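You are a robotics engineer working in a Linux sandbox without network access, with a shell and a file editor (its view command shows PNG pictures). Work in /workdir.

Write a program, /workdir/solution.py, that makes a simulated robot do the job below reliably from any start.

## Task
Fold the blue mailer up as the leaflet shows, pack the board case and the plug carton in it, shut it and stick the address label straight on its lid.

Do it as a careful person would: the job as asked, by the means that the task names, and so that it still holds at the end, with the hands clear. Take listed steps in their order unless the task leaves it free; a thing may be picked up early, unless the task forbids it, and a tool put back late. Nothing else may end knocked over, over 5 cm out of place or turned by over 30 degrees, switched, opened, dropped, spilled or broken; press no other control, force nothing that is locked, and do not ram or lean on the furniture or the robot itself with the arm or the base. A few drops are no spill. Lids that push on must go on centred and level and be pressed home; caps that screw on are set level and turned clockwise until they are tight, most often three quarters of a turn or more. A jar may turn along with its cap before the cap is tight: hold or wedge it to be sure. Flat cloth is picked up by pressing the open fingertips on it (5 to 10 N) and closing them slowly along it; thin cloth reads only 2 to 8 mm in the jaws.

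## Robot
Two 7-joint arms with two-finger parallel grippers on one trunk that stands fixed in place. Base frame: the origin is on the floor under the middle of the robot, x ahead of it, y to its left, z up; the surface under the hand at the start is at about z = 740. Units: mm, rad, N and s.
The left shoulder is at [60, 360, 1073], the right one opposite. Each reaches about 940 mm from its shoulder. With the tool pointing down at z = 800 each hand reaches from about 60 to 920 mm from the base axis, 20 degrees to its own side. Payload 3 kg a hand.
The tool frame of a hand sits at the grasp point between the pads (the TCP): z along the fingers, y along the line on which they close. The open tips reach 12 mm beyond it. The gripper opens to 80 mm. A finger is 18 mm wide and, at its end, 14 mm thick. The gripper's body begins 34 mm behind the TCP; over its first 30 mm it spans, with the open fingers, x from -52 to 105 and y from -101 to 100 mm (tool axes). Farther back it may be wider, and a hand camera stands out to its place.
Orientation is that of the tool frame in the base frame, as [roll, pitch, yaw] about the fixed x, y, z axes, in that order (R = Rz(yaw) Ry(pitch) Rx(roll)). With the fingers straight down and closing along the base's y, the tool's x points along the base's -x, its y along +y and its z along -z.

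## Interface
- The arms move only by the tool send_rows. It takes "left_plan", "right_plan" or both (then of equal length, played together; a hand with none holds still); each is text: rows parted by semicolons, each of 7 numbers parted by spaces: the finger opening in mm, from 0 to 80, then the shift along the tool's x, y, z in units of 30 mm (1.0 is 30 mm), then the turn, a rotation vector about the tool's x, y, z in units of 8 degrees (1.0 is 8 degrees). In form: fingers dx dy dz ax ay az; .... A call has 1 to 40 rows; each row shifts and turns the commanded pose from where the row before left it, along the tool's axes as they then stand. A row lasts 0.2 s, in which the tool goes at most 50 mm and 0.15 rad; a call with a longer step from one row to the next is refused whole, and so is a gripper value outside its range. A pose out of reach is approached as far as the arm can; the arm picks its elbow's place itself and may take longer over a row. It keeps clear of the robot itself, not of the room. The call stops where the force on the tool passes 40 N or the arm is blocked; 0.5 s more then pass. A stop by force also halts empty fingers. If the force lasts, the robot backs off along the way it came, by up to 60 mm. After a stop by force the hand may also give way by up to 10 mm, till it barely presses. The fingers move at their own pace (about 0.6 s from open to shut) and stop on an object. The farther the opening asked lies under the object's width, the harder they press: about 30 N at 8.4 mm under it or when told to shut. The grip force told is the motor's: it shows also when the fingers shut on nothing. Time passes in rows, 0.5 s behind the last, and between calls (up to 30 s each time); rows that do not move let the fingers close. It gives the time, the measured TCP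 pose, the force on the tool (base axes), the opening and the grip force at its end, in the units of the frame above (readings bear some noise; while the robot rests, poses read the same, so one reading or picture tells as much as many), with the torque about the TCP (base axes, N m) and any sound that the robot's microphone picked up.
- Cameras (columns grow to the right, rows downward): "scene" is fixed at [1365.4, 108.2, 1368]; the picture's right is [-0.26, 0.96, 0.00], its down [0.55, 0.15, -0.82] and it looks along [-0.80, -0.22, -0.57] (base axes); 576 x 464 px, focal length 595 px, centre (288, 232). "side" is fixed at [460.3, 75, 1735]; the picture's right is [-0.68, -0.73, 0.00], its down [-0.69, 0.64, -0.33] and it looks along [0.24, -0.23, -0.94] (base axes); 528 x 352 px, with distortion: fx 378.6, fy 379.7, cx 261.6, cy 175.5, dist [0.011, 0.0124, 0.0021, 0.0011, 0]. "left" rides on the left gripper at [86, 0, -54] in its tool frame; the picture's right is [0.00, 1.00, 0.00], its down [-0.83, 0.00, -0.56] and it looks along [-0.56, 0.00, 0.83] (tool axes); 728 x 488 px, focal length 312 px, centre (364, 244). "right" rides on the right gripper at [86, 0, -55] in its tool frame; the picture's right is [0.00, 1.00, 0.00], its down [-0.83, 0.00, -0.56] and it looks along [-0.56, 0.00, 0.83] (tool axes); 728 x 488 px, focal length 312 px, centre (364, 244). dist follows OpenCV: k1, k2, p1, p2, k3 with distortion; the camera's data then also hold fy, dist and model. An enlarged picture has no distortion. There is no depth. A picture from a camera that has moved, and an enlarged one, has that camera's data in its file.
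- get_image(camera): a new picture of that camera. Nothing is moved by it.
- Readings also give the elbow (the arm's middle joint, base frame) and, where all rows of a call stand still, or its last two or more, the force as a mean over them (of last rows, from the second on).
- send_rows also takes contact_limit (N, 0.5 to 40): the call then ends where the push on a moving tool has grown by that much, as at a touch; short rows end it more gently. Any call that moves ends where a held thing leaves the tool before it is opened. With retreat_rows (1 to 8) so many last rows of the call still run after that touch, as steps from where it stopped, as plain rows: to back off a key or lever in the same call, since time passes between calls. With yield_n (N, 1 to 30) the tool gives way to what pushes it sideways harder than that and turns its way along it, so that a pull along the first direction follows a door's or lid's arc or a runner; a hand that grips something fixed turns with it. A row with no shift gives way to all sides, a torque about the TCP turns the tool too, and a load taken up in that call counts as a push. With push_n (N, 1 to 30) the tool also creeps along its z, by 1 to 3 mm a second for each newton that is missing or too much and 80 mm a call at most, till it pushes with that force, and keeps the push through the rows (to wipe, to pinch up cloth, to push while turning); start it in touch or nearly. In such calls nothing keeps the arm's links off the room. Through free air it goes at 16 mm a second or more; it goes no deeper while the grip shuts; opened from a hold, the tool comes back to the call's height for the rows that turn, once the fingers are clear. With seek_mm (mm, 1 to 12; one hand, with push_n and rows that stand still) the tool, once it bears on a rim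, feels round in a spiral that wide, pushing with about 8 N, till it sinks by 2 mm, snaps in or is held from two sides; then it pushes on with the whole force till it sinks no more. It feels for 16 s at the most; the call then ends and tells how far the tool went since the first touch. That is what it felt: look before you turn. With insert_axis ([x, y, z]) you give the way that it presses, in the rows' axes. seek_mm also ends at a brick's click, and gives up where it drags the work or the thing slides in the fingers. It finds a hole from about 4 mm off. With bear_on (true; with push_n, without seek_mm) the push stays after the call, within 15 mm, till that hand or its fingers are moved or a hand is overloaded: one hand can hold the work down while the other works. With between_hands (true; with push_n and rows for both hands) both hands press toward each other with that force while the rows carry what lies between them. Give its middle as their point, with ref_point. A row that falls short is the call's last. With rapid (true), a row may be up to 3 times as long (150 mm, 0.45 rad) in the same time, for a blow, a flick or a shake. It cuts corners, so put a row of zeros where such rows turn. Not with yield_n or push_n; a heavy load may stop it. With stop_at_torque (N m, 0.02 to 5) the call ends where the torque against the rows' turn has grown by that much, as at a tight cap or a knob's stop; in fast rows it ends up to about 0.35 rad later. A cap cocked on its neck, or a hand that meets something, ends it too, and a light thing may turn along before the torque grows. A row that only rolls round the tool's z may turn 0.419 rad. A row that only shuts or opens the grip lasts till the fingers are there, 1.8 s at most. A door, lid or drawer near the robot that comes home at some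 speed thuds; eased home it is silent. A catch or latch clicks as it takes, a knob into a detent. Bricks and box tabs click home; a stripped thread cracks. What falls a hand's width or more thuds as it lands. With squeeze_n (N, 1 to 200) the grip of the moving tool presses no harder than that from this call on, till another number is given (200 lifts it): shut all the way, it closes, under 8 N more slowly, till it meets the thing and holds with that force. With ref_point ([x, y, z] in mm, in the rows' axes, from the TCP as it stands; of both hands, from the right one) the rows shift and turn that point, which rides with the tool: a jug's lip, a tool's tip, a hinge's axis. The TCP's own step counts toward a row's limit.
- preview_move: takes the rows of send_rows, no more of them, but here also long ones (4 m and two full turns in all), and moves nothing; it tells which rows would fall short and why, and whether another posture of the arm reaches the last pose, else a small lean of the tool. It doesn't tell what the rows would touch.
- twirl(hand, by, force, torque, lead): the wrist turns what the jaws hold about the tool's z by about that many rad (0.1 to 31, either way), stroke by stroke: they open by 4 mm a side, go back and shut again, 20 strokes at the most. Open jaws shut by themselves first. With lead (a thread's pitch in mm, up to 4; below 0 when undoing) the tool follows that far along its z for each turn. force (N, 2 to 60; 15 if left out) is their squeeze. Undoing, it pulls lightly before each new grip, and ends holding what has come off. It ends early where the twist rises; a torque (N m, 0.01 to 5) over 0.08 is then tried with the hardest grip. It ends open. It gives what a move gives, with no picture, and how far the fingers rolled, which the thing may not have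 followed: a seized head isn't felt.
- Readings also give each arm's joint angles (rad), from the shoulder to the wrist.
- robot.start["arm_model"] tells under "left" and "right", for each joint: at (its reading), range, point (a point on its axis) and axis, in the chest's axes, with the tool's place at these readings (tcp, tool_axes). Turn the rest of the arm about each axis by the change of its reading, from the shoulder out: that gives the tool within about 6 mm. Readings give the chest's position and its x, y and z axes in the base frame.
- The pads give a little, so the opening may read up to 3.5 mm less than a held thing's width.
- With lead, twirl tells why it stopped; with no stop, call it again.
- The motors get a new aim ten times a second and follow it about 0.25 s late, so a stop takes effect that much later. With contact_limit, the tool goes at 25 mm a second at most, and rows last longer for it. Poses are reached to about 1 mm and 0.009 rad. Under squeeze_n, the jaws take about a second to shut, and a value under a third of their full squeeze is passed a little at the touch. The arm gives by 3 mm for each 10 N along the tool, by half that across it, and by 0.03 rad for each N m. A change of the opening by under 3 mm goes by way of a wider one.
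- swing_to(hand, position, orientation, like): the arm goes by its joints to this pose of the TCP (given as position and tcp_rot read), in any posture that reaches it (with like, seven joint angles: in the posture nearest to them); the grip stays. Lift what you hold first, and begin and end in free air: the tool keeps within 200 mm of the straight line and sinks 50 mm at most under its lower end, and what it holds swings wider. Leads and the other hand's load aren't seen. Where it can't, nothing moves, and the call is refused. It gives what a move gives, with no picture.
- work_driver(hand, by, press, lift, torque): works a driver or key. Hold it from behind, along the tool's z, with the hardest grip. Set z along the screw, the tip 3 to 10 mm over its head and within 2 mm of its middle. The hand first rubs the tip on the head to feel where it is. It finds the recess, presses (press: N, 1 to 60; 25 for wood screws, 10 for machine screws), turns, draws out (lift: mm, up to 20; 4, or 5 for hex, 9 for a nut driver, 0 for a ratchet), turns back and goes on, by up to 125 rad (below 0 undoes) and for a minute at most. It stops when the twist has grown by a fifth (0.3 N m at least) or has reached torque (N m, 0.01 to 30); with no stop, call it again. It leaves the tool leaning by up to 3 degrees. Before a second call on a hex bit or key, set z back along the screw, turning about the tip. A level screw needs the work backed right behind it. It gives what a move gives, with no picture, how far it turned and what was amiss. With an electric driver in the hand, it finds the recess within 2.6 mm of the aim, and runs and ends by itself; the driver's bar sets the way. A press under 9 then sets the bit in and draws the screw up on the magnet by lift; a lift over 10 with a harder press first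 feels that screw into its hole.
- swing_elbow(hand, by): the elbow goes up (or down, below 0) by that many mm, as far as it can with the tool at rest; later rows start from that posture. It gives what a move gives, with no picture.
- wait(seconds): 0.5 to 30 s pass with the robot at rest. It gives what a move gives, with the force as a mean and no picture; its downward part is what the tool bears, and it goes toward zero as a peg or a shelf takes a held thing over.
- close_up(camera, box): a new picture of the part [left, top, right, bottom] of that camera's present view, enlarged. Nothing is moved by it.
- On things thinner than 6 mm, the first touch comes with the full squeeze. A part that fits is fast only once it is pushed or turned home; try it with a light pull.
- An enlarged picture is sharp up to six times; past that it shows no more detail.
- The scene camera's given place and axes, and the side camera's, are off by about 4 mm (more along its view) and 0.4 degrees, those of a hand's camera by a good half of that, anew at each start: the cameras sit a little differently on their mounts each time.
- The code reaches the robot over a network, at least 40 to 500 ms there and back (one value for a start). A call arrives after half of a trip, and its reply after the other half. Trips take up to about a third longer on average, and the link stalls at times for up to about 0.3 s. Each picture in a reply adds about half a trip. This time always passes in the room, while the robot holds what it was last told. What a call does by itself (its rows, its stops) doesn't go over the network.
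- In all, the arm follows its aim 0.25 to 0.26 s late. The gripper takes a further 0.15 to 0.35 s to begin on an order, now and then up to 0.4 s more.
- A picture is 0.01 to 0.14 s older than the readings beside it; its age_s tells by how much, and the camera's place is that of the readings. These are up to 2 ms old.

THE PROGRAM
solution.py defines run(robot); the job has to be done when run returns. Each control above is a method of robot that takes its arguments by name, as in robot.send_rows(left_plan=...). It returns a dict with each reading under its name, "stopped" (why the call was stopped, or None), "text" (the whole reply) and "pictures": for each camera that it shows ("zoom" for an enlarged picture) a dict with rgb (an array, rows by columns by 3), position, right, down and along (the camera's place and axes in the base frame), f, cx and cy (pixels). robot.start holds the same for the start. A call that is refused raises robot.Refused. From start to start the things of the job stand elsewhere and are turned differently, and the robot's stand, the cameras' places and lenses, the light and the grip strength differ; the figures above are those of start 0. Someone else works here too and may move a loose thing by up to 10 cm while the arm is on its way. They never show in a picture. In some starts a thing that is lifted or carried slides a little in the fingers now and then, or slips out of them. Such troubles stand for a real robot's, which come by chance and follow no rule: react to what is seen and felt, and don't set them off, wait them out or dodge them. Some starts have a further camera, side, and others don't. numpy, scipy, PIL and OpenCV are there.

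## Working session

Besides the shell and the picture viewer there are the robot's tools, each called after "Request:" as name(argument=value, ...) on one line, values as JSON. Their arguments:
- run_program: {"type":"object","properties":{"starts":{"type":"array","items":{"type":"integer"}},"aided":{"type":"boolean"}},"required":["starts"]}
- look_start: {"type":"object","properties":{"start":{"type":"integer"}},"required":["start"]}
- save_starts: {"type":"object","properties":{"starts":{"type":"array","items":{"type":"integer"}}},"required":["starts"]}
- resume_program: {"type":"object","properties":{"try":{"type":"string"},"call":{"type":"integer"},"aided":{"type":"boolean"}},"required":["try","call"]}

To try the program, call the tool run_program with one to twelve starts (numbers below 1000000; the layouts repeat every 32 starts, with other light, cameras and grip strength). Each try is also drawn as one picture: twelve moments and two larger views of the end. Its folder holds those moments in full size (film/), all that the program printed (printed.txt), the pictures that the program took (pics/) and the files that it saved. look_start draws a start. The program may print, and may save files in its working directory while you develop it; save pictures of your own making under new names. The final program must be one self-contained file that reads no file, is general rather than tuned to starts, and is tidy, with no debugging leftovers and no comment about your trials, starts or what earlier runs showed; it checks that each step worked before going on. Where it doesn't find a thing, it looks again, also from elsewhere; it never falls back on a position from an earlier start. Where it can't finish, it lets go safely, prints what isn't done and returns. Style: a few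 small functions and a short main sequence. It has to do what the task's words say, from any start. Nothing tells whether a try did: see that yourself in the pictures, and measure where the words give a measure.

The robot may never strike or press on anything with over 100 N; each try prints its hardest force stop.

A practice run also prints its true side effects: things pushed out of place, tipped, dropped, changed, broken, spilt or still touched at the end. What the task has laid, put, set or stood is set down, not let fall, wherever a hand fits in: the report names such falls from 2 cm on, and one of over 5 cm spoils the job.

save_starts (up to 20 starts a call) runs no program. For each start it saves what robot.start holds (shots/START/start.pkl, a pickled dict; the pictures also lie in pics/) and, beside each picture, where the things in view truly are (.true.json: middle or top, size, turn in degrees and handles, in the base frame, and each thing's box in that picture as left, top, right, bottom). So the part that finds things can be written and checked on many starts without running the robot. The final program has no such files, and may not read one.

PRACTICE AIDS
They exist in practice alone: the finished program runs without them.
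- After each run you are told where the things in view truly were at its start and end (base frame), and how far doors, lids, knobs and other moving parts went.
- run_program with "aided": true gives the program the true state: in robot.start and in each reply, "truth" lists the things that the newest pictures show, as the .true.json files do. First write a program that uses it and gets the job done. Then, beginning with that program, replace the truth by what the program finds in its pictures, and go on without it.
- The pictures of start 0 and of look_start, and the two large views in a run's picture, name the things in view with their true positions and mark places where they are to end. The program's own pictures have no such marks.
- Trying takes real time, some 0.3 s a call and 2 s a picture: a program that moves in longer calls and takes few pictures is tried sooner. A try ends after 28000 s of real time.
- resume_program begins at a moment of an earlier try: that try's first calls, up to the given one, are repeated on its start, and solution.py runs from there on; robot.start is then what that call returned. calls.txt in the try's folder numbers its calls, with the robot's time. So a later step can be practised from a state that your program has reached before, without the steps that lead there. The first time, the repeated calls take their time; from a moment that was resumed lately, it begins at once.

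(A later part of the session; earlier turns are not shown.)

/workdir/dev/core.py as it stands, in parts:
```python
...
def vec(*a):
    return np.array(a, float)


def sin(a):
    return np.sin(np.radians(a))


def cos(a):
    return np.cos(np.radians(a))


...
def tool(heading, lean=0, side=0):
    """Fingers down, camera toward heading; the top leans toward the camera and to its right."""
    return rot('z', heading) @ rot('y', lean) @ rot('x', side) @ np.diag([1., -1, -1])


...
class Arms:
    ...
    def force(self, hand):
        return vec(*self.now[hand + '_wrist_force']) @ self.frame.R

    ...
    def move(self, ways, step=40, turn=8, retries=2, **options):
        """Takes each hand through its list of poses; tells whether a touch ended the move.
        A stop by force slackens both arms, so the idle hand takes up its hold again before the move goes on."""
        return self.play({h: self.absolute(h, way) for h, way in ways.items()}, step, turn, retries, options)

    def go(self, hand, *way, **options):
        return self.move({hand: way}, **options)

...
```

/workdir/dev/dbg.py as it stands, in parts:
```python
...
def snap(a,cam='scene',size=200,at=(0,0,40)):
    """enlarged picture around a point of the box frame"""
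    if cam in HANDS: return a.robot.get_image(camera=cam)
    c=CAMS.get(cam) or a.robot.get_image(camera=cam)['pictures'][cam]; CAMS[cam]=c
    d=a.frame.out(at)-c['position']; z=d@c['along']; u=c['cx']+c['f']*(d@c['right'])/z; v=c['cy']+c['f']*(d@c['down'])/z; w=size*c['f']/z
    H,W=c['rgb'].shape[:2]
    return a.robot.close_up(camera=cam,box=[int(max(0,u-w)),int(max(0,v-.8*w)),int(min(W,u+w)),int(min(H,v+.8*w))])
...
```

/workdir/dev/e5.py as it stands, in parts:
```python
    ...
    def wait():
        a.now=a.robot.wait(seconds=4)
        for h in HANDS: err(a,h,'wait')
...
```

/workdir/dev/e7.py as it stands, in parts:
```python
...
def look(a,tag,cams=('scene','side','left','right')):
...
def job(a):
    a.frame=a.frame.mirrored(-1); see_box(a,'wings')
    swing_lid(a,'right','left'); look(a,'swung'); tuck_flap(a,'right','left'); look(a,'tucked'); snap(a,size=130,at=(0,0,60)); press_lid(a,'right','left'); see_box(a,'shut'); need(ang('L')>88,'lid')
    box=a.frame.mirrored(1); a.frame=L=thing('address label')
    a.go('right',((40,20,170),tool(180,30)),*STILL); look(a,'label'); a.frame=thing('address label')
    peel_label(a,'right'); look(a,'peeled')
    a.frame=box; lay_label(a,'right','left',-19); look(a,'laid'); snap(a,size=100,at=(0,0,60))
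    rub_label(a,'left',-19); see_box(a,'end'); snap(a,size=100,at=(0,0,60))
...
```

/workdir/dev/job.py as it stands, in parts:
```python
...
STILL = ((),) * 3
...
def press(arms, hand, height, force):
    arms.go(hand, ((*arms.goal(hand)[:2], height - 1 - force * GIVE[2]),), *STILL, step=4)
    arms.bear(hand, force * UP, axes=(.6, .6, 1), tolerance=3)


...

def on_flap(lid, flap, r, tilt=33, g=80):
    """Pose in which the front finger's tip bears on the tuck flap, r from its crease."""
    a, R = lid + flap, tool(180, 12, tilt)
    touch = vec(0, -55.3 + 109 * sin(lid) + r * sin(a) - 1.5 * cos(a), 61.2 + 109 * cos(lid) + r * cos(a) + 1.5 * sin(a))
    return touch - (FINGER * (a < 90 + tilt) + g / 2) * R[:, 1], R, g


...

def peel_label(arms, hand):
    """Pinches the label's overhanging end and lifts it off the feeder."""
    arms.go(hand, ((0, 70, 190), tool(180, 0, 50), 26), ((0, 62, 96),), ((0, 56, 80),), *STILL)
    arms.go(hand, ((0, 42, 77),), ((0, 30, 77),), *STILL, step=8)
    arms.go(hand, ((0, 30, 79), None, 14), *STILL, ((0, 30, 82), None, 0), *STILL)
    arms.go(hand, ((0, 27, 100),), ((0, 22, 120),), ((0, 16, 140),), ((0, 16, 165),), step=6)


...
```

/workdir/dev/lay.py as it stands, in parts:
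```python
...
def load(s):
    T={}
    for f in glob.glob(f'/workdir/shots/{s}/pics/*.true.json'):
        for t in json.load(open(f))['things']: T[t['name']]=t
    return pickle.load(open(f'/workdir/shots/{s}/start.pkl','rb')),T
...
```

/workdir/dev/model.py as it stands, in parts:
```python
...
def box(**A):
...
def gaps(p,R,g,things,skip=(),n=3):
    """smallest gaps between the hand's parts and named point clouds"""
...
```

View /workdir/runs/054_start0/film.png

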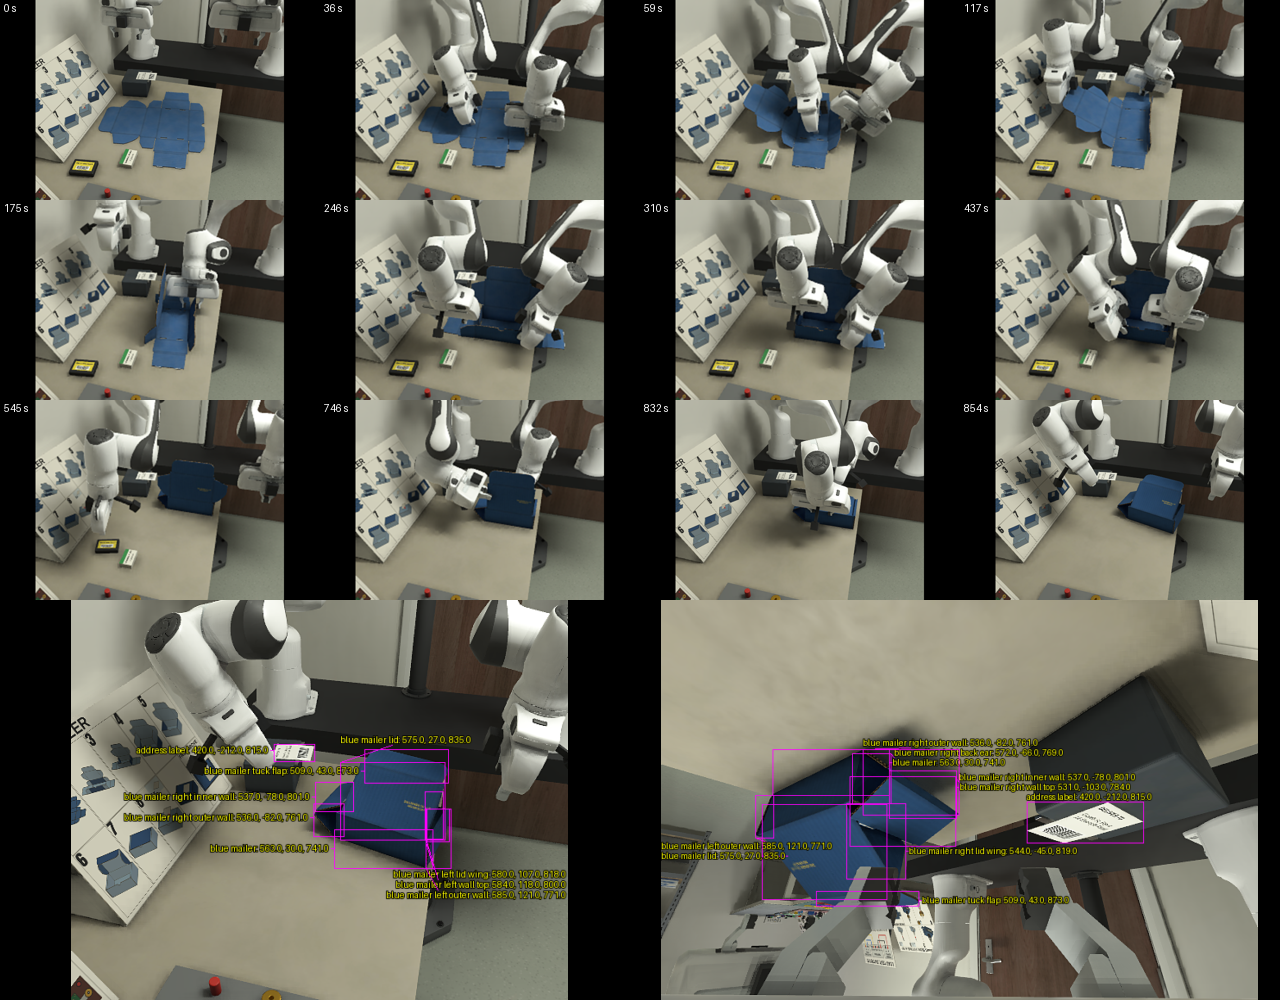

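```bash
cd /workdir && python3 - <<'E'
s=open('dev/job.py').read()
a=s.index('def on_flap'); b=s.index('def peel_label')
new='''def flap_point(lid, flap, r):
    """A point on the tuck flap's outer face, r from its crease, and that face's normal."""
    a = lid + flap
    normal = vec(0, -cos(a), sin(a))
    return vec(0, -55.3 + 109 * sin(lid) + r * sin(a), 61.2 + 109 * cos(lid) + r * cos(a)) + 1.5 * normal, normal


def on_flap(lid, flap, r, lean=14):
    """Pose in which the closed fingertips' rounded edge bears on the tuck flap."""
    (touch, normal), R = flap_point(lid, flap, r), tool(90, lean)
    return touch + 4 * normal - 5 * np.sign(normal @ -R[:, 0]) * R[:, 0] + 4 * R[:, 2], R, 0


def under_flap(lid, flap, lean):
    """Pose in which the flap's free edge rests against the side of the closed fingers."""
    R = tool(90, lean)
    return flap_point(lid, flap, 50)[0] + 9 * R[:, 0] + 10 * R[:, 2], R, 0


def swing_lid(arms, holder, worker):
    arms.move({holder: [((150, 0, 120), tool(0, 36), 50), ((96, 0, 72),), *STILL],
               worker: [((-150, -60, 260), tool(90), 0), ((0, -95, 250),), on_flap(-8, 0, 36, 0), *STILL]})
    press(arms, holder, 60, 12)
    arms.go(worker, *[on_flap(a, 0, 38, 0) for a in range(0, 85, 6)], *STILL, step=15)
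    arms.go(holder, ((125, -10, 100),), ((140, -85, 120), tool(-45, 28)), ((25, -72, 100), tool(-90, 26)), ((25, -58, 74),), *STILL)
    press(arms, holder, 60, 20)


def crease_flap(arms, hand):
    """Bends the flap down over the front wall, then pushes its free edge up and in."""
    arms.go(hand, *[on_flap(88, a, 42, 12) for a in (0, 12, 24, 36, 46)], *STILL, step=4)
    arms.go(hand, under_flap(87, 52, 12), *STILL, step=4)
    for lid, flap, lean in ((80, 70, 12), (70, 86, 14), (62, 92, 16), (56, 98, 18), (50, 112, 20), (46, 124, 22)):
        arms.go(hand, under_flap(lid, flap, lean), *STILL, step=5)
    arms.robot.wait(seconds=6)
    arms.go(hand, under_flap(51, 100, 18), under_flap(53, 80, 14), under_flap(53, 60, 14), ((0, 105, 115),), ((0, 85, 150),), *STILL, step=8)


def tuck_flap(arms, hand):
    """Bends the flap in and draws the lid down by it, until its edge is behind the front wall."""
    for lid, flap in ((53, 55), (54, 75), (54, 90), (54, 105), (53, 119), (60, 119), (66, 118), (69, 115), (71, 112)):
        arms.go(hand, on_flap(lid, flap, 29), *STILL, step=5)
    arms.go(hand, ((0, 85, 70),), *STILL, step=5)


def press_lid(arms, holder, worker):
    arms.go(worker, ((0, 85, 140), tool(90, 4)), ((0, 26, 140),), ((0, 26, 100),), *STILL, step=15)
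    for z in (80, 68, 62, 59, 57, 55):
        arms.go(worker, ((0, 34, z),), *STILL, step=5)
        if arms.force(worker)[2] > 12:
            break
    arms.move({worker: [((0, 40, 140),), ((-200, 0, 150), tool(160, 10))],
               holder: [((25, -68, 110),), ((130, -60, 130), tool(-45, 28)), ((230, -40, 150),)]})


'''
open('dev/job.py','w').write(s[:a]+new+s[b:])
e=open('dev/e7.py').read()
e=e.replace("look(a,'swung'); tuck_flap(a,'right','left'); look(a,'tucked'); snap(a,size=130,at=(0,0,60));","crease_flap(a,'left'); look(a,'creased'); tuck_flap(a,'left'); look(a,'tucked');")
open('dev/e7.py','w').write(e)
E
./mk e7; cat > dev/c5.py <<'E'
from model import *
exec(open('/workdir/dev/job.py').read())
S=dict(F=90,B=90,Ol=90,Or=90,Tl=90,Tr=90,Il=90,Ir=90,efl=90,efr=90,ebl=90,ebr=90,wl=100,wr=100)
for lid,flap,lean in ((87,52,12),(80, 70, 12), (70, 86, 14), (62, 92, 16), (56, 98, 18), (50, 112, 20), (46, 124, 22)):
    B=box(**S,L=lid,T=flap); print(lid,flap,gaps(*under_flap(lid,flap,lean),B,n=4))
for lid,flap in ((53, 55), (54, 75), (54, 90), (54, 105), (53, 119), (60, 119), (66, 118), (69, 115), (71, 112)):
    B=box(**S,L=lid,T=flap); print(lid,flap,gaps(*on_flap(lid,flap,29),B,n=4))
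for lid in (0,40,84): B=box(**S,L=lid,T=0); print(lid,gaps(*on_flap(lid,0,38,0),B,n=4))
for t in (0,12,24,46): B=box(**S,L=88,T=t); print(t,gaps(*on_flap(88,t,42,12),B,n=4))
E
python3 dev/c5.py
```

```text
87 52 [(2, 'fing+', 'T'), (2, 'fing-', 'T'), (15, 'block', 'L'), (15, 'block', 'T')]
80 70 [(2, 'fing+', 'T'), (2, 'fing-', 'T'), (8, 'block', 'L'), (8, 'block', 'T')]
70 86 [(2, 'fing+', 'T'), (2, 'fing-', 'T'), (6, 'block', 'L'), (6, 'block', 'T')]
62 92 [(2, 'fing+', 'T'), (2, 'fing-', 'T'), (5, 'fing+', 'F'), (5, 'fing-', 'F')]
56 98 [(2, 'fing+', 'T'), (2, 'fing-', 'T'), (8, 'fing+', 'F'), (8, 'fing-', 'F')]
50 112 [(2, 'fing+', 'T'), (2, 'fing-', 'T'), (6, 'block', 'L'), (6, 'block', 'T')]
46 124 [(2, 'fing+', 'T'), (2, 'fing-', 'T'), (3, 'block', 'L'), (3, 'block', 'T')]
53 55 [(2, 'fing+', 'T'), (2, 'fing-', 'T'), (26, 'fing+', 'L'), (26, 'fing-', 'L')]
54 75 [(1, 'fing+', 'T'), (1, 'fing-', 'T'), (26, 'fing+', 'L'), (26, 'fing-', 'L')]
54 90 [(1, 'fing+', 'T'), (1, 'fing-', 'T'), (23, 'fing+', 'L'), (23, 'fing-', 'L')]
54 105 [(1, 'fing+', 'T'), (1, 'fing-', 'T'), (17, 'knuck+', 'T'), (17, 'knuck-', 'T')]
53 119 [(1, 'fing+', 'T'), (1, 'fing-', 'T'), (12, 'knuck+', 'T'), (12, 'knuck-', 'T')]
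60 119 [(2, 'fing+', 'T'), (2, 'fing-', 'T'), (8, 'knuck+', 'T'), (8, 'knuck-', 'T')]
66 118 [(2, 'fing+', 'T'), (2, 'fing-', 'T'), (6, 'knuck+', 'T'), (6, 'knuck-', 'T')]
69 115 [(2, 'fing+', 'T'), (2, 'fing-', 'T'), (5, 'fing+', 'F'), (5, 'fing-', 'F')]
71 112 [(2, 'fing+', 'T'), (2, 'fing-', 'T'), (2, 'fing+', 'F'), (2, 'fing-', 'F')]
0 [(0, 'fing-', 'T'), (0, 'fing+', 'T'), (14, 'knuck+', 'T'), (14, 'knuck-', 'T')]
40 [(0, 'fing+', 'T'), (0, 'fing-', 'T'), (21, 'knuck+', 'T'), (21, 'knuck-', 'T')]
84 [(1, 'fing+', 'T'), (1, 'fing-', 'T'), (25, 'fing+', 'L'), (25, 'fing-', 'L')]
0 [(1, 'fing+', 'T'), (1, 'fing-', 'T'), (27, 'fing+', 'F'), (27, 'fing-', 'F')]
12 [(2, 'fing-', 'T'), (2, 'fing+', 'T'), (25, 'fing+', 'F'), (25, 'fing-', 'F')]
24 [(1, 'fing+', 'T'), (1, 'fing-', 'T'), (31, 'knuck+', 'T'), (31, 'knuck-', 'T')]
46 [(1, 'fing+', 'T'), (1, 'fing-', 'T'), (26, 'knuck+', 'T'), (26, 'knuck-', 'T')]
```

Request:
resume_program(try="052_start0", call=385, aided=true)

```text
start 0: the program ran to its end; ended at 790 s after 15 calls; force stops 0; side effects: ship box flap is still touched; ship box right inner is still touched; picture: runs/055_start0/film.png
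truly, at the start (base frame, mm): blue mailer middle [619.0, -42.0, 741.0], turned -171.0 degrees; board case middle [910.0, -261.0, 748.0], turned 99.0 degrees; blue mailer inside top [619.0, -46.0, 743.0], turned -171.0 degrees; plug carton middle [837.0, -142.0, 748.0], turned -177.0 degrees; address label middle [420.0, -212.0, 815.0], turned -172.0 degrees; label feeder middle [425.0, -253.0, 777.0], turned -172.0 degrees; blue mailer right lid wing middle [542.0, -227.0, 741.0], turned to 0.0 degrees (shut 90.0, open 0.0); blue mailer right back ear middle [518.0, -143.0, 741.0], turned to 0.0 degrees (shut 90.0, open 0.0); blue mailer lid middle [644.0, -211.0, 741.0], turned to -0.0 degrees (shut 90.0, open 0.0); blue mailer tuck flap middle [656.0, -291.0, 741.0], turned to -0.0 degrees (shut 90.0, open 0.0); leaflet middle [695.0, -433.0, 873.0], turned 180.0 degrees; blue mailer right wall top middle [465.0, -66.0, 741.0], turned to 0.0 degrees (shut 90.0, open 0.0); blue mailer right inner wall middle [433.0, -71.0, 741.0], turned to 0.0 degrees (shut 90.0, open 0.0); blue mailer back wall middle [632.0, -128.0, 741.0], turned to -0.0 degrees (shut 90.0, open 0.0); blue mailer right outer wall middle [497.0, -61.0, 741.0], turned to -0.0 degrees (shut 90.0, open 0.0); blue mailer front wall middle [606.0, 42.0, 741.0], turned to 0.0 degrees (shut 90.0, open 0.0)
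truly, at the end (base frame, mm): blue mailer middle [557.0, 13.0, 742.0], turned -89.0 degrees; board case middle [556.0, -21.0, 752.0], turned -179.0 degrees; blue mailer inside top [561.0, 13.0, 743.0], turned -89.0 degrees; plug carton middle [560.0, 46.0, 751.0], turned -179.0 degrees; address label middle [420.0, -212.0, 815.0], turned -172.0 degrees; blue mailer right inner wall middle [558.0, -97.0, 796.0], turned to 60.9 degrees (shut 90.0, open 0.0); blue mailer tuck flap middle [595.0, 13.0, 936.0], turned to 0.9 degrees (shut 90.0, open 0.0); blue mailer right wall top middle [559.0, -125.0, 784.0], turned to 60.6 degrees (shut 90.0, open 0.0); blue mailer right outer wall middle [559.0, -103.0, 761.0], turned to 40.5 degrees (shut 90.0, open 0.0); blue mailer right back ear middle [589.0, -78.0, 769.0], turned to 87.1 degrees (shut 90.0, open 0.0); blue mailer right front ear middle [527.0, -77.0, 770.0], turned to 90.5 degrees (shut 90.0, open 0.0); blue mailer right lid wing middle [585.0, -64.0, 854.0], turned to 103.1 degrees (shut 90.0, open 0.0); blue mailer lid middle [606.0, 13.0, 856.0], turned to 5.3 degrees (shut 90.0, open 0.0); blue mailer back wall middle [613.0, 13.0, 772.0], turned to 91.3 degrees (shut 90.0, open 0.0); blue mailer front wall middle [501.0, 12.0, 771.0], turned to 90.0 degrees (shut 90.0, open 0.0); blue mailer left lid wing middle [583.0, 92.0, 854.0], turned to 98.7 degrees (shut 90.0, open 0.0)
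truly, parts that move: blue mailer right lid wing turns from 90 (shut) to 0 (open) degrees: 0 at the start, 0 to 105.7 on the way, 103.1 at the end; blue mailer right back ear turns from 90 (shut) to 0 (open) degrees: 0 at the start, 0 to 88.3 on the way, 87.1 at the end; blue mailer lid turns from 90 (shut) to 0 (open) degrees: -0 at the start, -0.6 to 8.3 on the way, 5.3 at the end; blue mailer tuck flap turns from 90 (shut) to 0 (open) degrees: -0 at the start, -0 to 0.9 on the way, 0.9 at the end; blue mailer right wall top turns from 90 (shut) to 0 (open) degrees: 0 at the start, 0 to 68.1 on the way, 60.6 at the end; blue mailer right inner wall turns from 90 (shut) to 0 (open) degrees: 0 at the start, 0 to 61.5 on the way, 60.9 at the end; blue mailer back wall turns from 90 (shut) to 0 (open) degrees: -0 at the start, -0 to 91.3 on the way, 91.3 at the end; blue mailer right outer wall turns from 90 (shut) to 0 (open) degrees: -0 at the start, -0 to 43.3 on the way, 40.5 at the end
TROUBLE an arm is held up: stopped in row 1 (right hand): the arm was blocked (forearm on something outside); the commanded pose is now the measured one 48
```

```bash
cd /workdir; ./lg 0 . 190 055 | grep -v "look<\|look get" | head -90
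```

```text
LOOK wings Ir=58 L=-1 Or=43 T=1 Tl=92 Tr=57 ebr=88 efr=90 wl=99 wr=105
#5 swing_lid t774 L[-1.6 -86.1 201.8] g0 f[-0. -0.2 0. ] R[94.7 -2.9 68.2] g50 f[-0.2 0.6 0. ] B=90 F=90 M[558,11,741]/90/0 C[557,-23,751]/1/0 C[561,45,751]/1/0  
#6 press<swing_lid t776 R[98.8 -0.9 61.1] g50 f[1. 2.8 11.3] Or=38 Tr=66 M[558,11,742]/90/0 C[557,-23,752]/1/0 ebr=85 C[561,45,752]/1/0 wr=103  
#7 swing_lid t778 L[-1. -46.6 202.1] g0 f[0.4 -0.7 0.5] fr[2 1 11] Ir=56 L=8 Tr=68 M[558,11,741]/90/0 C[557,-23,751]/1/0 C[561,45,751]/1/0  left hand out of reach, approached as far as the a
#8 swing_lid t779 L[-1.3 -46.6 202.3] g0 f[-0. -0.3 0. ] fr[3 3 11]   left hand out of reach, approached as far as the arm can: row 1 (row 1: the arm would meet the other arm; short by 15.0 
#9 swing_lid t782 R[99.2 -0.9 60.5] g50 f[0.6 0.7 0.6] q[-0.6 0.8 0.9 2.3 0.1 0.2 -1.5] M[557,12,742]/91/0 C[556,-21,752]/2/0 C[560,46,751]/1/0 stopped in row 1 (right hand): the arm was blo
#10 raise_elbow<swing_lid elbow right t783 [-0.6  0.8  0.9  2.3  0.1  0.2 -1.5] -> [-0.1  0.6  0.6  2.2  0.9  0.4 -2.1] 
#11 swing_lid t786 R[97.5 -0.2 61.9] g50 f[0. 1.1 0.4] q[-0.6 0.8 0.9 2.3 0.1 0.2 -1.5] Ir=61 L=5 Or=40 Tr=63 M[557,13,742]/91/0 ebr=87 stopped in row 1 (right hand): the arm was blocked (fo
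#12 raise_elbow<swing_lid elbow right t787 [-0.6  0.8  0.9  2.3  0.1  0.2 -1.5] -> [-0.1  0.5  0.5  2.2  1.   0.4 -2.1] 
#13 swing_lid t790 R[97.8 -0.7 62.8] g50 f[0. 0.1 0. ] q[-0.6 0.8 0.9 2.3 0. 0.2 -1.5] Tr=61 C[556,-21,752]/1/0 stopped in row 1 (right hand): the arm was blocked (forearm on something outsi
TROUBLE an arm is held up: stopped in row 1 (right hand): the arm was blocked (forearm on something outside); the commanded pose is now the measured one
#14 snap get_image scene 
#15 snap close_up scene 
```

```bash
cd /workdir && python3 - <<'E'
s=open('dev/job.py').read()
s=s.replace("return vec(0, -55.3 + 109 * sin(lid) + r * sin(a), 61.2","return vec(-20, -55.3 + 109 * sin(lid) + r * sin(a), 61.2")
s=s.replace("def on_flap(lid, flap, r, lean=14):","def on_flap(lid, flap, r, lean=14, side=0):").replace("flap_point(lid, flap, r), tool(90, lean)\n","flap_point(lid, flap, r), tool(90, lean, side)\n")
s=s.replace("[((-150, -60, 260), tool(90), 0), ((0, -95, 250),), on_flap(-8, 0, 36, 0), *STILL]","[((-150, -60, 260), tool(90, 0, -25), 0), ((-30, -95, 250),), on_flap(-8, 0, 36, 0, -25), *STILL]")
s=s.replace("on_flap(a, 0, 38, 0) for a in range(0, 85, 6)","on_flap(a, 0, 38, 0, -25) for a in range(0, 79, 6)")
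s=s.replace("((25, -72, 100), tool(-90, 26)), ((25, -58, 74),)","((0, -72, 100), tool(-90, 26)), ((0, -58, 74),)").replace("((25, -68, 110),)","((0, -68, 110),)")
s=s.replace("    arms.go(hand, *[on_flap(88, a, 42, 12)","    arms.go(hand, on_flap(82, 0, 42, 12))\n    arms.go(hand, *[on_flap(88, a, 42, 12)")
s=s.replace("((0, 105, 115),), ((0, 85, 150),)","((-20, 105, 115),), ((-20, 85, 150),)").replace("((0, 85, 70),), *STILL, step=5","((-20, 85, 70),), *STILL, step=5")
open('dev/job.py','w').write(s)
E
./mk e7
```

```text
(no output)
```

Request:
resume_program(try="052_start0", call=385, aided=true)

```text
start 0: the program ran to its end; ended at 868 s after 60 calls; force stops 1, the hardest at 41 N; side effects: none; picture: runs/056_start0/film.png
truly, at the start (base frame, mm): blue mailer middle [619.0, -42.0, 741.0], turned -171.0 degrees; board case middle [910.0, -261.0, 748.0], turned 99.0 degrees; blue mailer inside top [619.0, -46.0, 743.0], turned -171.0 degrees; plug carton middle [837.0, -142.0, 748.0], turned -177.0 degrees; address label middle [420.0, -212.0, 815.0], turned -172.0 degrees; label feeder middle [425.0, -253.0, 777.0], turned -172.0 degrees; blue mailer right lid wing middle [542.0, -227.0, 741.0], turned to 0.0 degrees (shut 90.0, open 0.0); blue mailer right back ear middle [518.0, -143.0, 741.0], turned to 0.0 degrees (shut 90.0, open 0.0); blue mailer lid middle [644.0, -211.0, 741.0], turned to -0.0 degrees (shut 90.0, open 0.0); blue mailer tuck flap middle [656.0, -291.0, 741.0], turned to -0.0 degrees (shut 90.0, open 0.0); leaflet middle [695.0, -433.0, 873.0], turned 180.0 degrees; blue mailer right wall top middle [465.0, -66.0, 741.0], turned to 0.0 degrees (shut 90.0, open 0.0); blue mailer right inner wall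 middle [433.0, -71.0, 741.0], turned to 0.0 degrees (shut 90.0, open 0.0); blue mailer back wall middle [632.0, -128.0, 741.0], turned to -0.0 degrees (shut 90.0, open 0.0); blue mailer right outer wall middle [497.0, -61.0, 741.0], turned to -0.0 degrees (shut 90.0, open 0.0); blue mailer front wall middle [606.0, 42.0, 741.0], turned to 0.0 degrees (shut 90.0, open 0.0)
truly, at the end (base frame, mm): blue mailer middle [566.0, 10.0, 741.0], turned -91.0 degrees; board case middle [564.0, -24.0, 751.0], turned -180.0 degrees; blue mailer inside top [570.0, 10.0, 743.0], turned -91.0 degrees; plug carton middle [570.0, 44.0, 751.0], turned 180.0 degrees; address label middle [420.0, -212.0, 815.0], turned -172.0 degrees; blue mailer tuck flap middle [508.0, 10.0, 855.0], turned to 58.2 degrees (shut 90.0, open 0.0); blue mailer lid middle [577.0, 9.0, 833.0], turned to 52.8 degrees (shut 90.0, open 0.0); blue mailer back wall middle [622.0, 9.0, 771.0], turned to 91.3 degrees (shut 90.0, open 0.0); blue mailer left lid wing middle [565.0, 88.0, 816.0], turned to 98.7 degrees (shut 90.0, open 0.0); blue mailer right lid wing middle [563.0, -68.0, 816.0], turned to 102.9 degrees (shut 90.0, open 0.0); blue mailer front wall middle [510.0, 10.0, 771.0], turned to 91.3 degrees (shut 90.0, open 0.0); blue mailer left wall top middle [567.0, 100.0, 800.0], turned to 91.4 degrees (shut 90.0, open 0.0); blue mailer left back ear middle [598.0, 99.0, 769.0], turned to 89.5 degrees (shut 90.0, open 0.0); blue mailer right back ear middle [596.0, -82.0, 769.0], turned to 87.2 degrees (shut 90.0, open 0.0); blue mailer left inner wall middle [567.0, 96.0, 771.0], turned to 87.9 degrees (shut 90.0, open 0.0); blue mailer left outer wall middle [567.0, 103.0, 771.0], turned to 89.5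 degrees (shut 90.0, open 0.0)
truly, parts that move: blue mailer right lid wing turns from 90 (shut) to 0 (open) degrees: 0 at the start, 0 to 111 on the way, 102.9 at the end; blue mailer right back ear turns from 90 (shut) to 0 (open) degrees: 0 at the start, 0 to 88.3 on the way, 87.2 at the end; blue mailer lid turns from 90 (shut) to 0 (open) degrees: -0 at the start, -0.6 to 86.7 on the way, 52.8 at the end; blue mailer tuck flap turns from 90 (shut) to 0 (open) degrees: -0 at the start, -0 to 99 on the way, 58.2 at the end; blue mailer right wall top turns from 90 (shut) to 0 (open) degrees: 0 at the start, 0 to 70.1 on the way, 55.7 at the end; blue mailer right inner wall turns from 90 (shut) to 0 (open) degrees: 0 at the start, 0 to 58.3 on the way, 56 at the end; blue mailer back wall turns from 90 (shut) to 0 (open) degrees: -0 at the start, -0 to 91.4 on the way, 91.3 at the end; blue mailer right outer wall turns from 90 (shut) to 0 (open) degrees: -0 at the start, -0 to 43.3 on the way, 40.9 at the end
TROUBLE lid 223
```

```bash
cd /workdir; ./lg 0 . 170 056 | grep -v "look<\|look get" | sed 's/C\[[^ ]*//g' | head -90
```

```text
LOOK wings Ir=58 L=-1 Or=43 T=1 Tl=92 Tr=57 ebr=88 efr=90 wl=99 wr=105
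#5 swing_lid t774 L[-19.1 -86. 202.3] g0 f[-0. -0.2 0. ] R[94.9 -3.3 68. ] g50 f[-0.2 0.6 0. ] B=90 F=90 M[558,10,741]/90/0    
#6 press<swing_lid t776 R[98.2 -0.5 61.4] g50 f[1.3 3.3 13.1] Ir=56 Or=39 Tr=68 M[558,11,742]/90/0  ebr=85  wr=103  
#7 swing_lid t782 L[-18.1 71.4 119.4] g0 f[-0. -1.7 1.2] fr[4 3 10] L=67 Or=37 T=3 Tr=70 M[558,11,741]/91/0   wr=111  
#8 swing_lid t784 L[-18.7 83.1 90.1] g0 f[-0.4 -0.1 1.3] fr[6 3 9] L=79 Or=35 ebr=87 efl=90 wr=109  
#9 swing_lid t789 R[5.6 -60.6 75. ] g50 f[-0.4 0.4 0.8] Il=88 wr=103  
#10 press<swing_lid t792 R[-0.9 -58.1 59.8] g50 f[-0.4 2.1 11.4] Ol=90  
#11 bear<press t793 R[-1.5 -59.6 59.3] g50 f[2.6 2.7 17.2] M[558,11,742]/91/0   
#12 bear<press t795 R[-1.5 -59.6 59.3] g50 f[0.9 -1.3 17.1] M[558,11,741]/91/0   
#13 bear<press t796 R[-1.5 -59.5 59.3] g50 f[0.1 -0.7 17.9]   
#14 crease_flap t798 L[-18.7 88. 85.2] g0 f[-1.2 0.3 2. ] fr[1 -1 19]   
#15 crease_flap t802 L[-17.2 90.8 40.7] g0 f[-0.5 0.4 11.1] fr[2 -1 19] L=87 T=43  
#16 crease_flap t804 L[-16.3 94.6 25.5] g0 f[1. 3.8 13.8] fr[3 -1 18] F=92 T=55  
#17 crease_flap t806 L[-18.3 87.1 26.1] g0 f[1.3 5.2 0.7] fr[3 -1 18] L=85 T=64   
#18 crease_flap t808 L[-17.9 76.2 40.4] g0 f[-0.8 4.1 0.7] fr[3 -2 18] L=78 T=81 M[558,11,742]/91/0   
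#19 crease_flap t811 L[-19.4 70.8 56.4] g0 f[0.7 2.9 0.1] fr[2 -3 18] L=70 T=90  
#20 crease_flap t812 L[-20.2 65.6 65.5] g0 f[0.5 6.3 0.3] fr[0 -6 17] L=65 T=97  
#21 crease_flap t814 L[-19.9 58.6 72.1] g0 f[-4.1 24.9 4.9] fr[-1 -19 13] M[561,11,745]/90/4    
#22 crease_flap t816 L[-19.6 52.2 75.1] g0 f[-0.3 2.5 -0.2] fr[-1 -5 2] L=61 T=92 M[573,9,741]/89/0   stopped in row 5 (left hand): t
#23 crease_flap t818 fl[0 4 -1] R[1.6 -66.7 62.5] g49 f[3.2 -15.3 21.9] L=63 T=94 M[570,9,741]/89/0    
#24 raise_elbow<crease_flap elbow left t820 [ 1.3  0.5 -0.6  2.4  0.1  0.1  0.7] -> [ 1.2  0.5 -0.5  2.4 -0.2  0.1  1. ] 
#25 crease_flap t821 L[-18.9 48.3 76.6] g0 f[-6.4 31.4 9.8] fr[1 -19 20] T=99 M[570,9,742]/89/1    
#26 crease_flap wait  M[571,8,742]/89/0  
#27 crease_flap t833 L[-20.2 85.1 150.5] g0 f[0.2 -0.6 0. ] fr[4 -13 23] L=67 T=58 M[570,9,741]/89/0    
LOOK creased B=91 F=91 Il=88 Ir=56 L=67 Ol=90 Or=41 T=58 Tl=91 Tr=56 ebr=87 efl=90 efr=90 wl=99 wr=103
#32 tuck_flap t838 L[-20.2 64.1 118.7] g0 f[0.2 0.9 0.2] fr[5 -12 23]   
#33 tuck_flap t840 L[-19.7 61.5 106.8] g0 f[-0.8 -0.6 0. ] fr[3 -12 24]   
#34 tuck_flap t841 L[-20.2 58.5 100.8] g0 f[0.7 0.2 -0.4] fr[4 -12 23]   
#35 tuck_flap t843 L[-19.8 52.7 94.9] g0 f[0.3 -0.7 -0.9] fr[4 -11 23]   
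#36 tuck_flap t845 L[-19.7 49.1 94.4] g0 f[-1.8 8. 3.2] fr[3 -12 21] T=74  
#37 tuck_flap t847 L[-19.9 51.5 82.7] g0 f[-1.1 6.8 1.4] fr[4 -13 22] L=72 T=80  
#38 tuck_flap t849 L[-18.4 54.1 71.6] g0 f[-1.5 6.4 0.9] fr[5 -11 24] L=79 T=74  
#39 tuck_flap t850 L[-18.7 55.6 66.2] g0 f[-1. 2.2 0.6] fr[4 -11 22] L=82 T=66 M[569,9,741]/89/0  
#40 tuck_flap t852 L[-18.7 55.8 62.5] g0 f[-1.1 3.5 0.4] fr[4 -10 22] L=84  
#41 tuck_flap t855 L[-19.7 86.1 71.3] g0 f[-0.4 0.9 0.2] fr[4 -11 23] L=68 T=58  
LOOK tucked B=91 F=91 Il=88 Ir=56 L=68 Ol=90 Or=41 T=58 Tl=91 Tr=56 ebr=87 efl=90 efr=90 wl=99 wr=103
#46 press_lid t858 L[-9. 85. 112.9] g0 f[0.2 -0.6 -0.8] fr[4 -9 23]   left hand out of reach, approached as far as the arm can: row 4 (row 4: the arm would meet the other
#47 press_lid t859 L[-9. 85. 112.7] g0 f[-0.1 -0.9 -0.7] fr[4 -10 24]   left hand out of reach, approached as far as the arm can: row 1 (row 1: the arm would meet the oth
#48 press_lid t860 L[-9. 85. 112.7] g0 f[-0.4 0.6 -0.3] fr[4 -10 23]   left hand out of reach, approached as far as the arm can: row 1 (row 1: the arm would meet the othe
#49 press_lid t861 L[-9. 85. 112.7] g0 f[0.2 0.1 -0.7] fr[4 -10 24]   left hand out of reach, approached as far as the arm can: row 1 (row 1: the arm would meet the other
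#50 press_lid t862 L[-9. 85. 112.7] g0 f[-0.1 0.8 -0.8] fr[4 -10 24]   left hand out of reach, approached as far as the arm can: row 1 (row 1: the arm would meet the othe
#51 press_lid t862 L[-8.1 84.1 111.8] g0 f[0.1 0.1 -0.5] fr[3 -10 23]   left hand out of reach, approached as far as the arm can: row 1 (row 1: the arm would meet the oth
#52 press_lid t863 L[-8.2 84.1 111.9] g0 f[-0.9 -0.3 -0.9] fr[5 -10 24]   left hand out of reach, approached as far as the arm can: row 1 (row 1: the arm would meet the o
#53 press_lid t864 L[-8.6 82.9 111.7] g0 f[0.2 -0.4 -1. ] R[-1.3 -59.7 76.8] g50 f[-0.7 0. -0.3] L=53 M[566,10,741]/89/0  left hand out of reach, approached as far as the
#54 raise_elbow<press_lid elbow right t866 [ 0.5  0.9 -0.   1.2  0.2  1.4 -2.7] -> [ 0.5  0.9 -0.   1.2  0.2  1.4 -2.7] 
LOOK shut B=91 F=91 Il=88 Ir=56 L=53 Ol=90 Or=41 T=58 Tl=91 Tr=56 ebr=87 efl=90 efr=90 wl=99 wr=103
TROUBLE lid
#59 snap get_image scene 
#60 snap close_up scene ebl=90
```

```bash
cd /workdir && cat dev/clear.py | head -40; python3 - <<'E'
import sys; sys.path.insert(0,'dev')
from lay import *
d,T=load(0)
m=d['arm_model']
for h in('left','right'):
    print(h,{k:np.round(v,3).tolist() for k,v in m[h].items()})
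print([ (n,t.get('centre'),t.get('size'),t.get('yaw')) for n,t in T.items() if 'mailer' not in n])
E
grep -h "would meet" runs/05[56]_start0/log.txt | cut -c1-400 | sed -n '1p;3p'
```

```text
import sys; sys.path.insert(0,'/workdir/dev')
from lay import *
from core import *
BOXES=[(-9,9,-14,14,-46,0),(-18,18,-101,101,-112,-46),(-52,-30,-13,13,-94,-54),(72,106,-13,13,-96,-57),(-44,44,-44,44,-187,-120)]
def hand_points(g=0):
    P=[]
    B=BOXES[1:]+[(-9,9,g/2,g/2+14,-46,0),(-9,9,-g/2-14,-g/2,-46,0)]
    for b in B:
        G=np.stack(np.meshgrid(*[np.linspace(b[i],b[i+1],max(2,int((b[i+1]-b[i])/6)+1)) for i in(0,2,4)]),-1).reshape(-1,3)
        P.append(G)
    return np.vstack(P)
def boxdist(P,c,size,yaw):
    q=np.abs((P-c)@rot('z',yaw))-np.array(size)/2
    return (np.linalg.norm(np.maximum(q,0),axis=1)+np.minimum(q.max(1),0)).min()
def obstacles(T,P):
    o={}
    lab=T['address label']
    fd=T.get('label feeder') or dict(centre=vec(*lab['centre'][:2],777)+rot('z',lab['yaw'])@vec(0,41,0),size=[120,118,75],yaw=lab['yaw'])
    for k,t in(('fd',fd),('lab',lab),('B',T['board case']),('P',T['plug carton'])): o[k]=boxdist(P,vec(*t['centre']),t['size'],t['yaw'])
    if 'leaflet' in T:
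        L=T['leaflet']; q=(P-vec(*L['centre'][:2],740))@rot('z',L['yaw']+180); w,h=L['size'][1],L['size'][2]
        n=vec(0,h,w)/np.hypot(w,h); d=(q-vec(0,w/2,0))@n; d=np.where(np.abs(q[:,0])<215,d,np.maximum(d,np.abs(q[:,0])-210)); o['lf']=d.min()
    return o
def reach(h,p,R):
    d=p-222*R[:,2]-SHOULDER[h]; ax=d@R[:,2]; rho=np.sqrt(d@d-ax*ax); return np.hypot(rho-88,ax)
if __name__=='__main__':
  H=hand_points()
  for s in range(32):
    d,T=load(s); m=T['blue mailer']; F=Frame((*m['centre'][:2],740),m['yaw']+180); t=f'{s:2d} '
    for name,p,R in(('far',(108,-226,0),tool(20)),('near',(-108,-226,0),tool(-20)),('out',(150,-185,0),tool(-90)),('tuck',(0,-294,0),tool(0))):
        o=obstacles(T,F.out(vec(*p)+H@R.T)); k=min(o,key=o.get)
        t+=f"{name} {k}{o[k]:4.0f} r{reach('right',F.out(p),F.R@R):.0f} | "
    print(t,'floor R',int(reach('right',F.out((0,-22,3)),F.R@tool(-90,22))),'L',int(reach('left',F.out((45,134,0)),F.R@tool(180))))
#7 swing_lid<job t778 L[-1. -46.6 202.1] g0 f[0.4 -0.7 0.5] fr[2 1 11] Ir=56 L=8 Tr=68 M[558,11,741]/90/0 C[557,-23,751]/1/0 C[561,45,751]/1/0  left hand out of reach, approached as far as the arm can: row 5 (row 5: the arm would meet the other arm; short by 3.0 mm and 0.0 rad) | hardest press of base, trunk or arm so far: 33 N
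#46 press_lid<job t858 L[-9. 85. 112.9] g0 f[0.2 -0.6 -0.8] fr[4 -9 23]   left hand out of reach, approached as far as the arm can: row 4 (row 4: the arm would meet the other arm; short by 13.0 mm and 0.035 rad) | hardest press of base, trunk or arm so far: 33 N | stops so Traceback (most recent call last):
  File "<stdin>", line 6, in <module>
    return _wrapfunc(a, 'round', decimals=decimals, out=out)
    return _wrapit(obj, method, *args, **kwds)
    result = getattr(arr, method)(*args, **kwds)
numpy._core._exceptions._UFuncOutputCastingError: Cannot cast ufunc 'multiply' output from dtype('float64') to dtype('bool') with casting rule 'same_kind'
```

```bash
cd /workdir && python3 - <<'E'
import sys; sys.path.insert(0,'dev')
from lay import *
d,T=load(0)
m=d['arm_model']
for h in('left','right'):
    print(h,{k:(np.round(v,2).tolist() if not isinstance(v,(bool,str)) else v) for k,v in m[h].items() if np.array(v).dtype!=bool})
for n,t in T.items():
    if 'mailer' not in n: print({k:v for k,v in t.items() if k!='box'})
import collections
c=collections.Counter()
for s in range(32):
    c.update(n for n in load(s)[1] if 'mailer' not in n)
print(c)
E
```

```text
left {'at': [0.31, 0.04, 0.08, 2.0, -0.0, 1.1, 0.4], 'range': [[-2.86, 2.86], [-1.73, 1.73], [-2.86, 2.86], [0.1, 3.04], [-2.86, 2.86], [-0.58, 3.12], [-3.65, 2.08]], 'point': [[60.0, 360.0, 0.0], [60.0, 360.0, 0.0], [70.8, 356.5, 315.8], [146.9, 324.9, 312.9], [497.7, 178.9, 213.5], [497.7, 178.9, 213.5], [578.9, 145.0, 106.5]], 'axis': [[0.0, 0.0, -1.0], [0.31, 0.95, 0.0], [-0.03, 0.01, -1.0], [0.38, 0.92, -0.0], [-0.82, 0.34, 0.45], [0.38, 0.92, 0.0], [0.0, 0.0, 1.0]], 'tcp': [578.9, 145.0, 6.5], 'tool_axes': [[-1.0, 0.0, 0.0], [0.0, 1.0, 0.0], [-0.0, 0.0, -1.0]]}
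right {'at': [0.1, -0.28, 0.13, 2.52, 0.05, 0.9, 0.19], 'range': [[-2.86, 2.86], [-1.73, 1.73], [-2.86, 2.86], [0.1, 3.04], [-2.86, 2.86], [-0.58, 3.12], [-3.65, 2.08]], 'point': [[60.0, -360.0, 0.0], [60.0, -360.0, 0.0], [-27.6, -368.4, 303.5], [49.6, -350.5, 326.3], [395.4, -280.2, 153.7], [395.4, -280.2, 153.7], [481.8, -263.6, 46.7]], 'axis': [[0.0, 0.0, 1.0], [-0.1, 1.0, 0.0], [-0.28, -0.03, 0.96], [-0.22, 0.98, -0.04], [0.77, 0.15, -0.62], [-0.19, 0.98, 0.0], [0.0, 0.0, -1.0]], 'tcp': [481.8, -263.6, -53.3], 'tool_axes': [[-1.0, 0.0, 0.0], [0.0, 1.0, 0.0], [0.0, 0.0, -1.0]]}
{'name': 'board case', 'centre': [910.0, -261.0, 748.0], 'size': [76.0, 54.0, 17.0], 'yaw': 99.0, 'tilt': 0, 'foot_top_z': [740.0, 757.0]}
{'name': 'plug carton', 'centre': [837.0, -142.0, 748.0], 'size': [64.0, 40.0, 16.0], 'yaw': -177.0, 'tilt': 0, 'foot_top_z': [740.0, 756.0]}
{'name': 'address label', 'centre': [420.0, -212.0, 815.0], 'size': [66.0, 84.0, 0.0], 'yaw': -172.0, 'tilt': 0, 'foot_top_z': [814.0, 816.0]}
{'name': 'label feeder', 'centre': [425.0, -253.0, 777.0], 'size': [120.0, 118.0, 75.0], 'yaw': -172.0, 'tilt': 0, 'foot_top_z': [740.0, 815.0]}
{'name': 'leaflet', 'centre': [695.0, -433.0, 873.0], 'size': [420.0, 193.0, 265.0], 'yaw': 180.0, 'tilt': 0, 'foot_top_z': [740.0, 1005.0]}
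Counter({'board case': 32, 'plug carton': 32, 'address label': 32, 'label feeder': 30, 'leaflet': 29})
```

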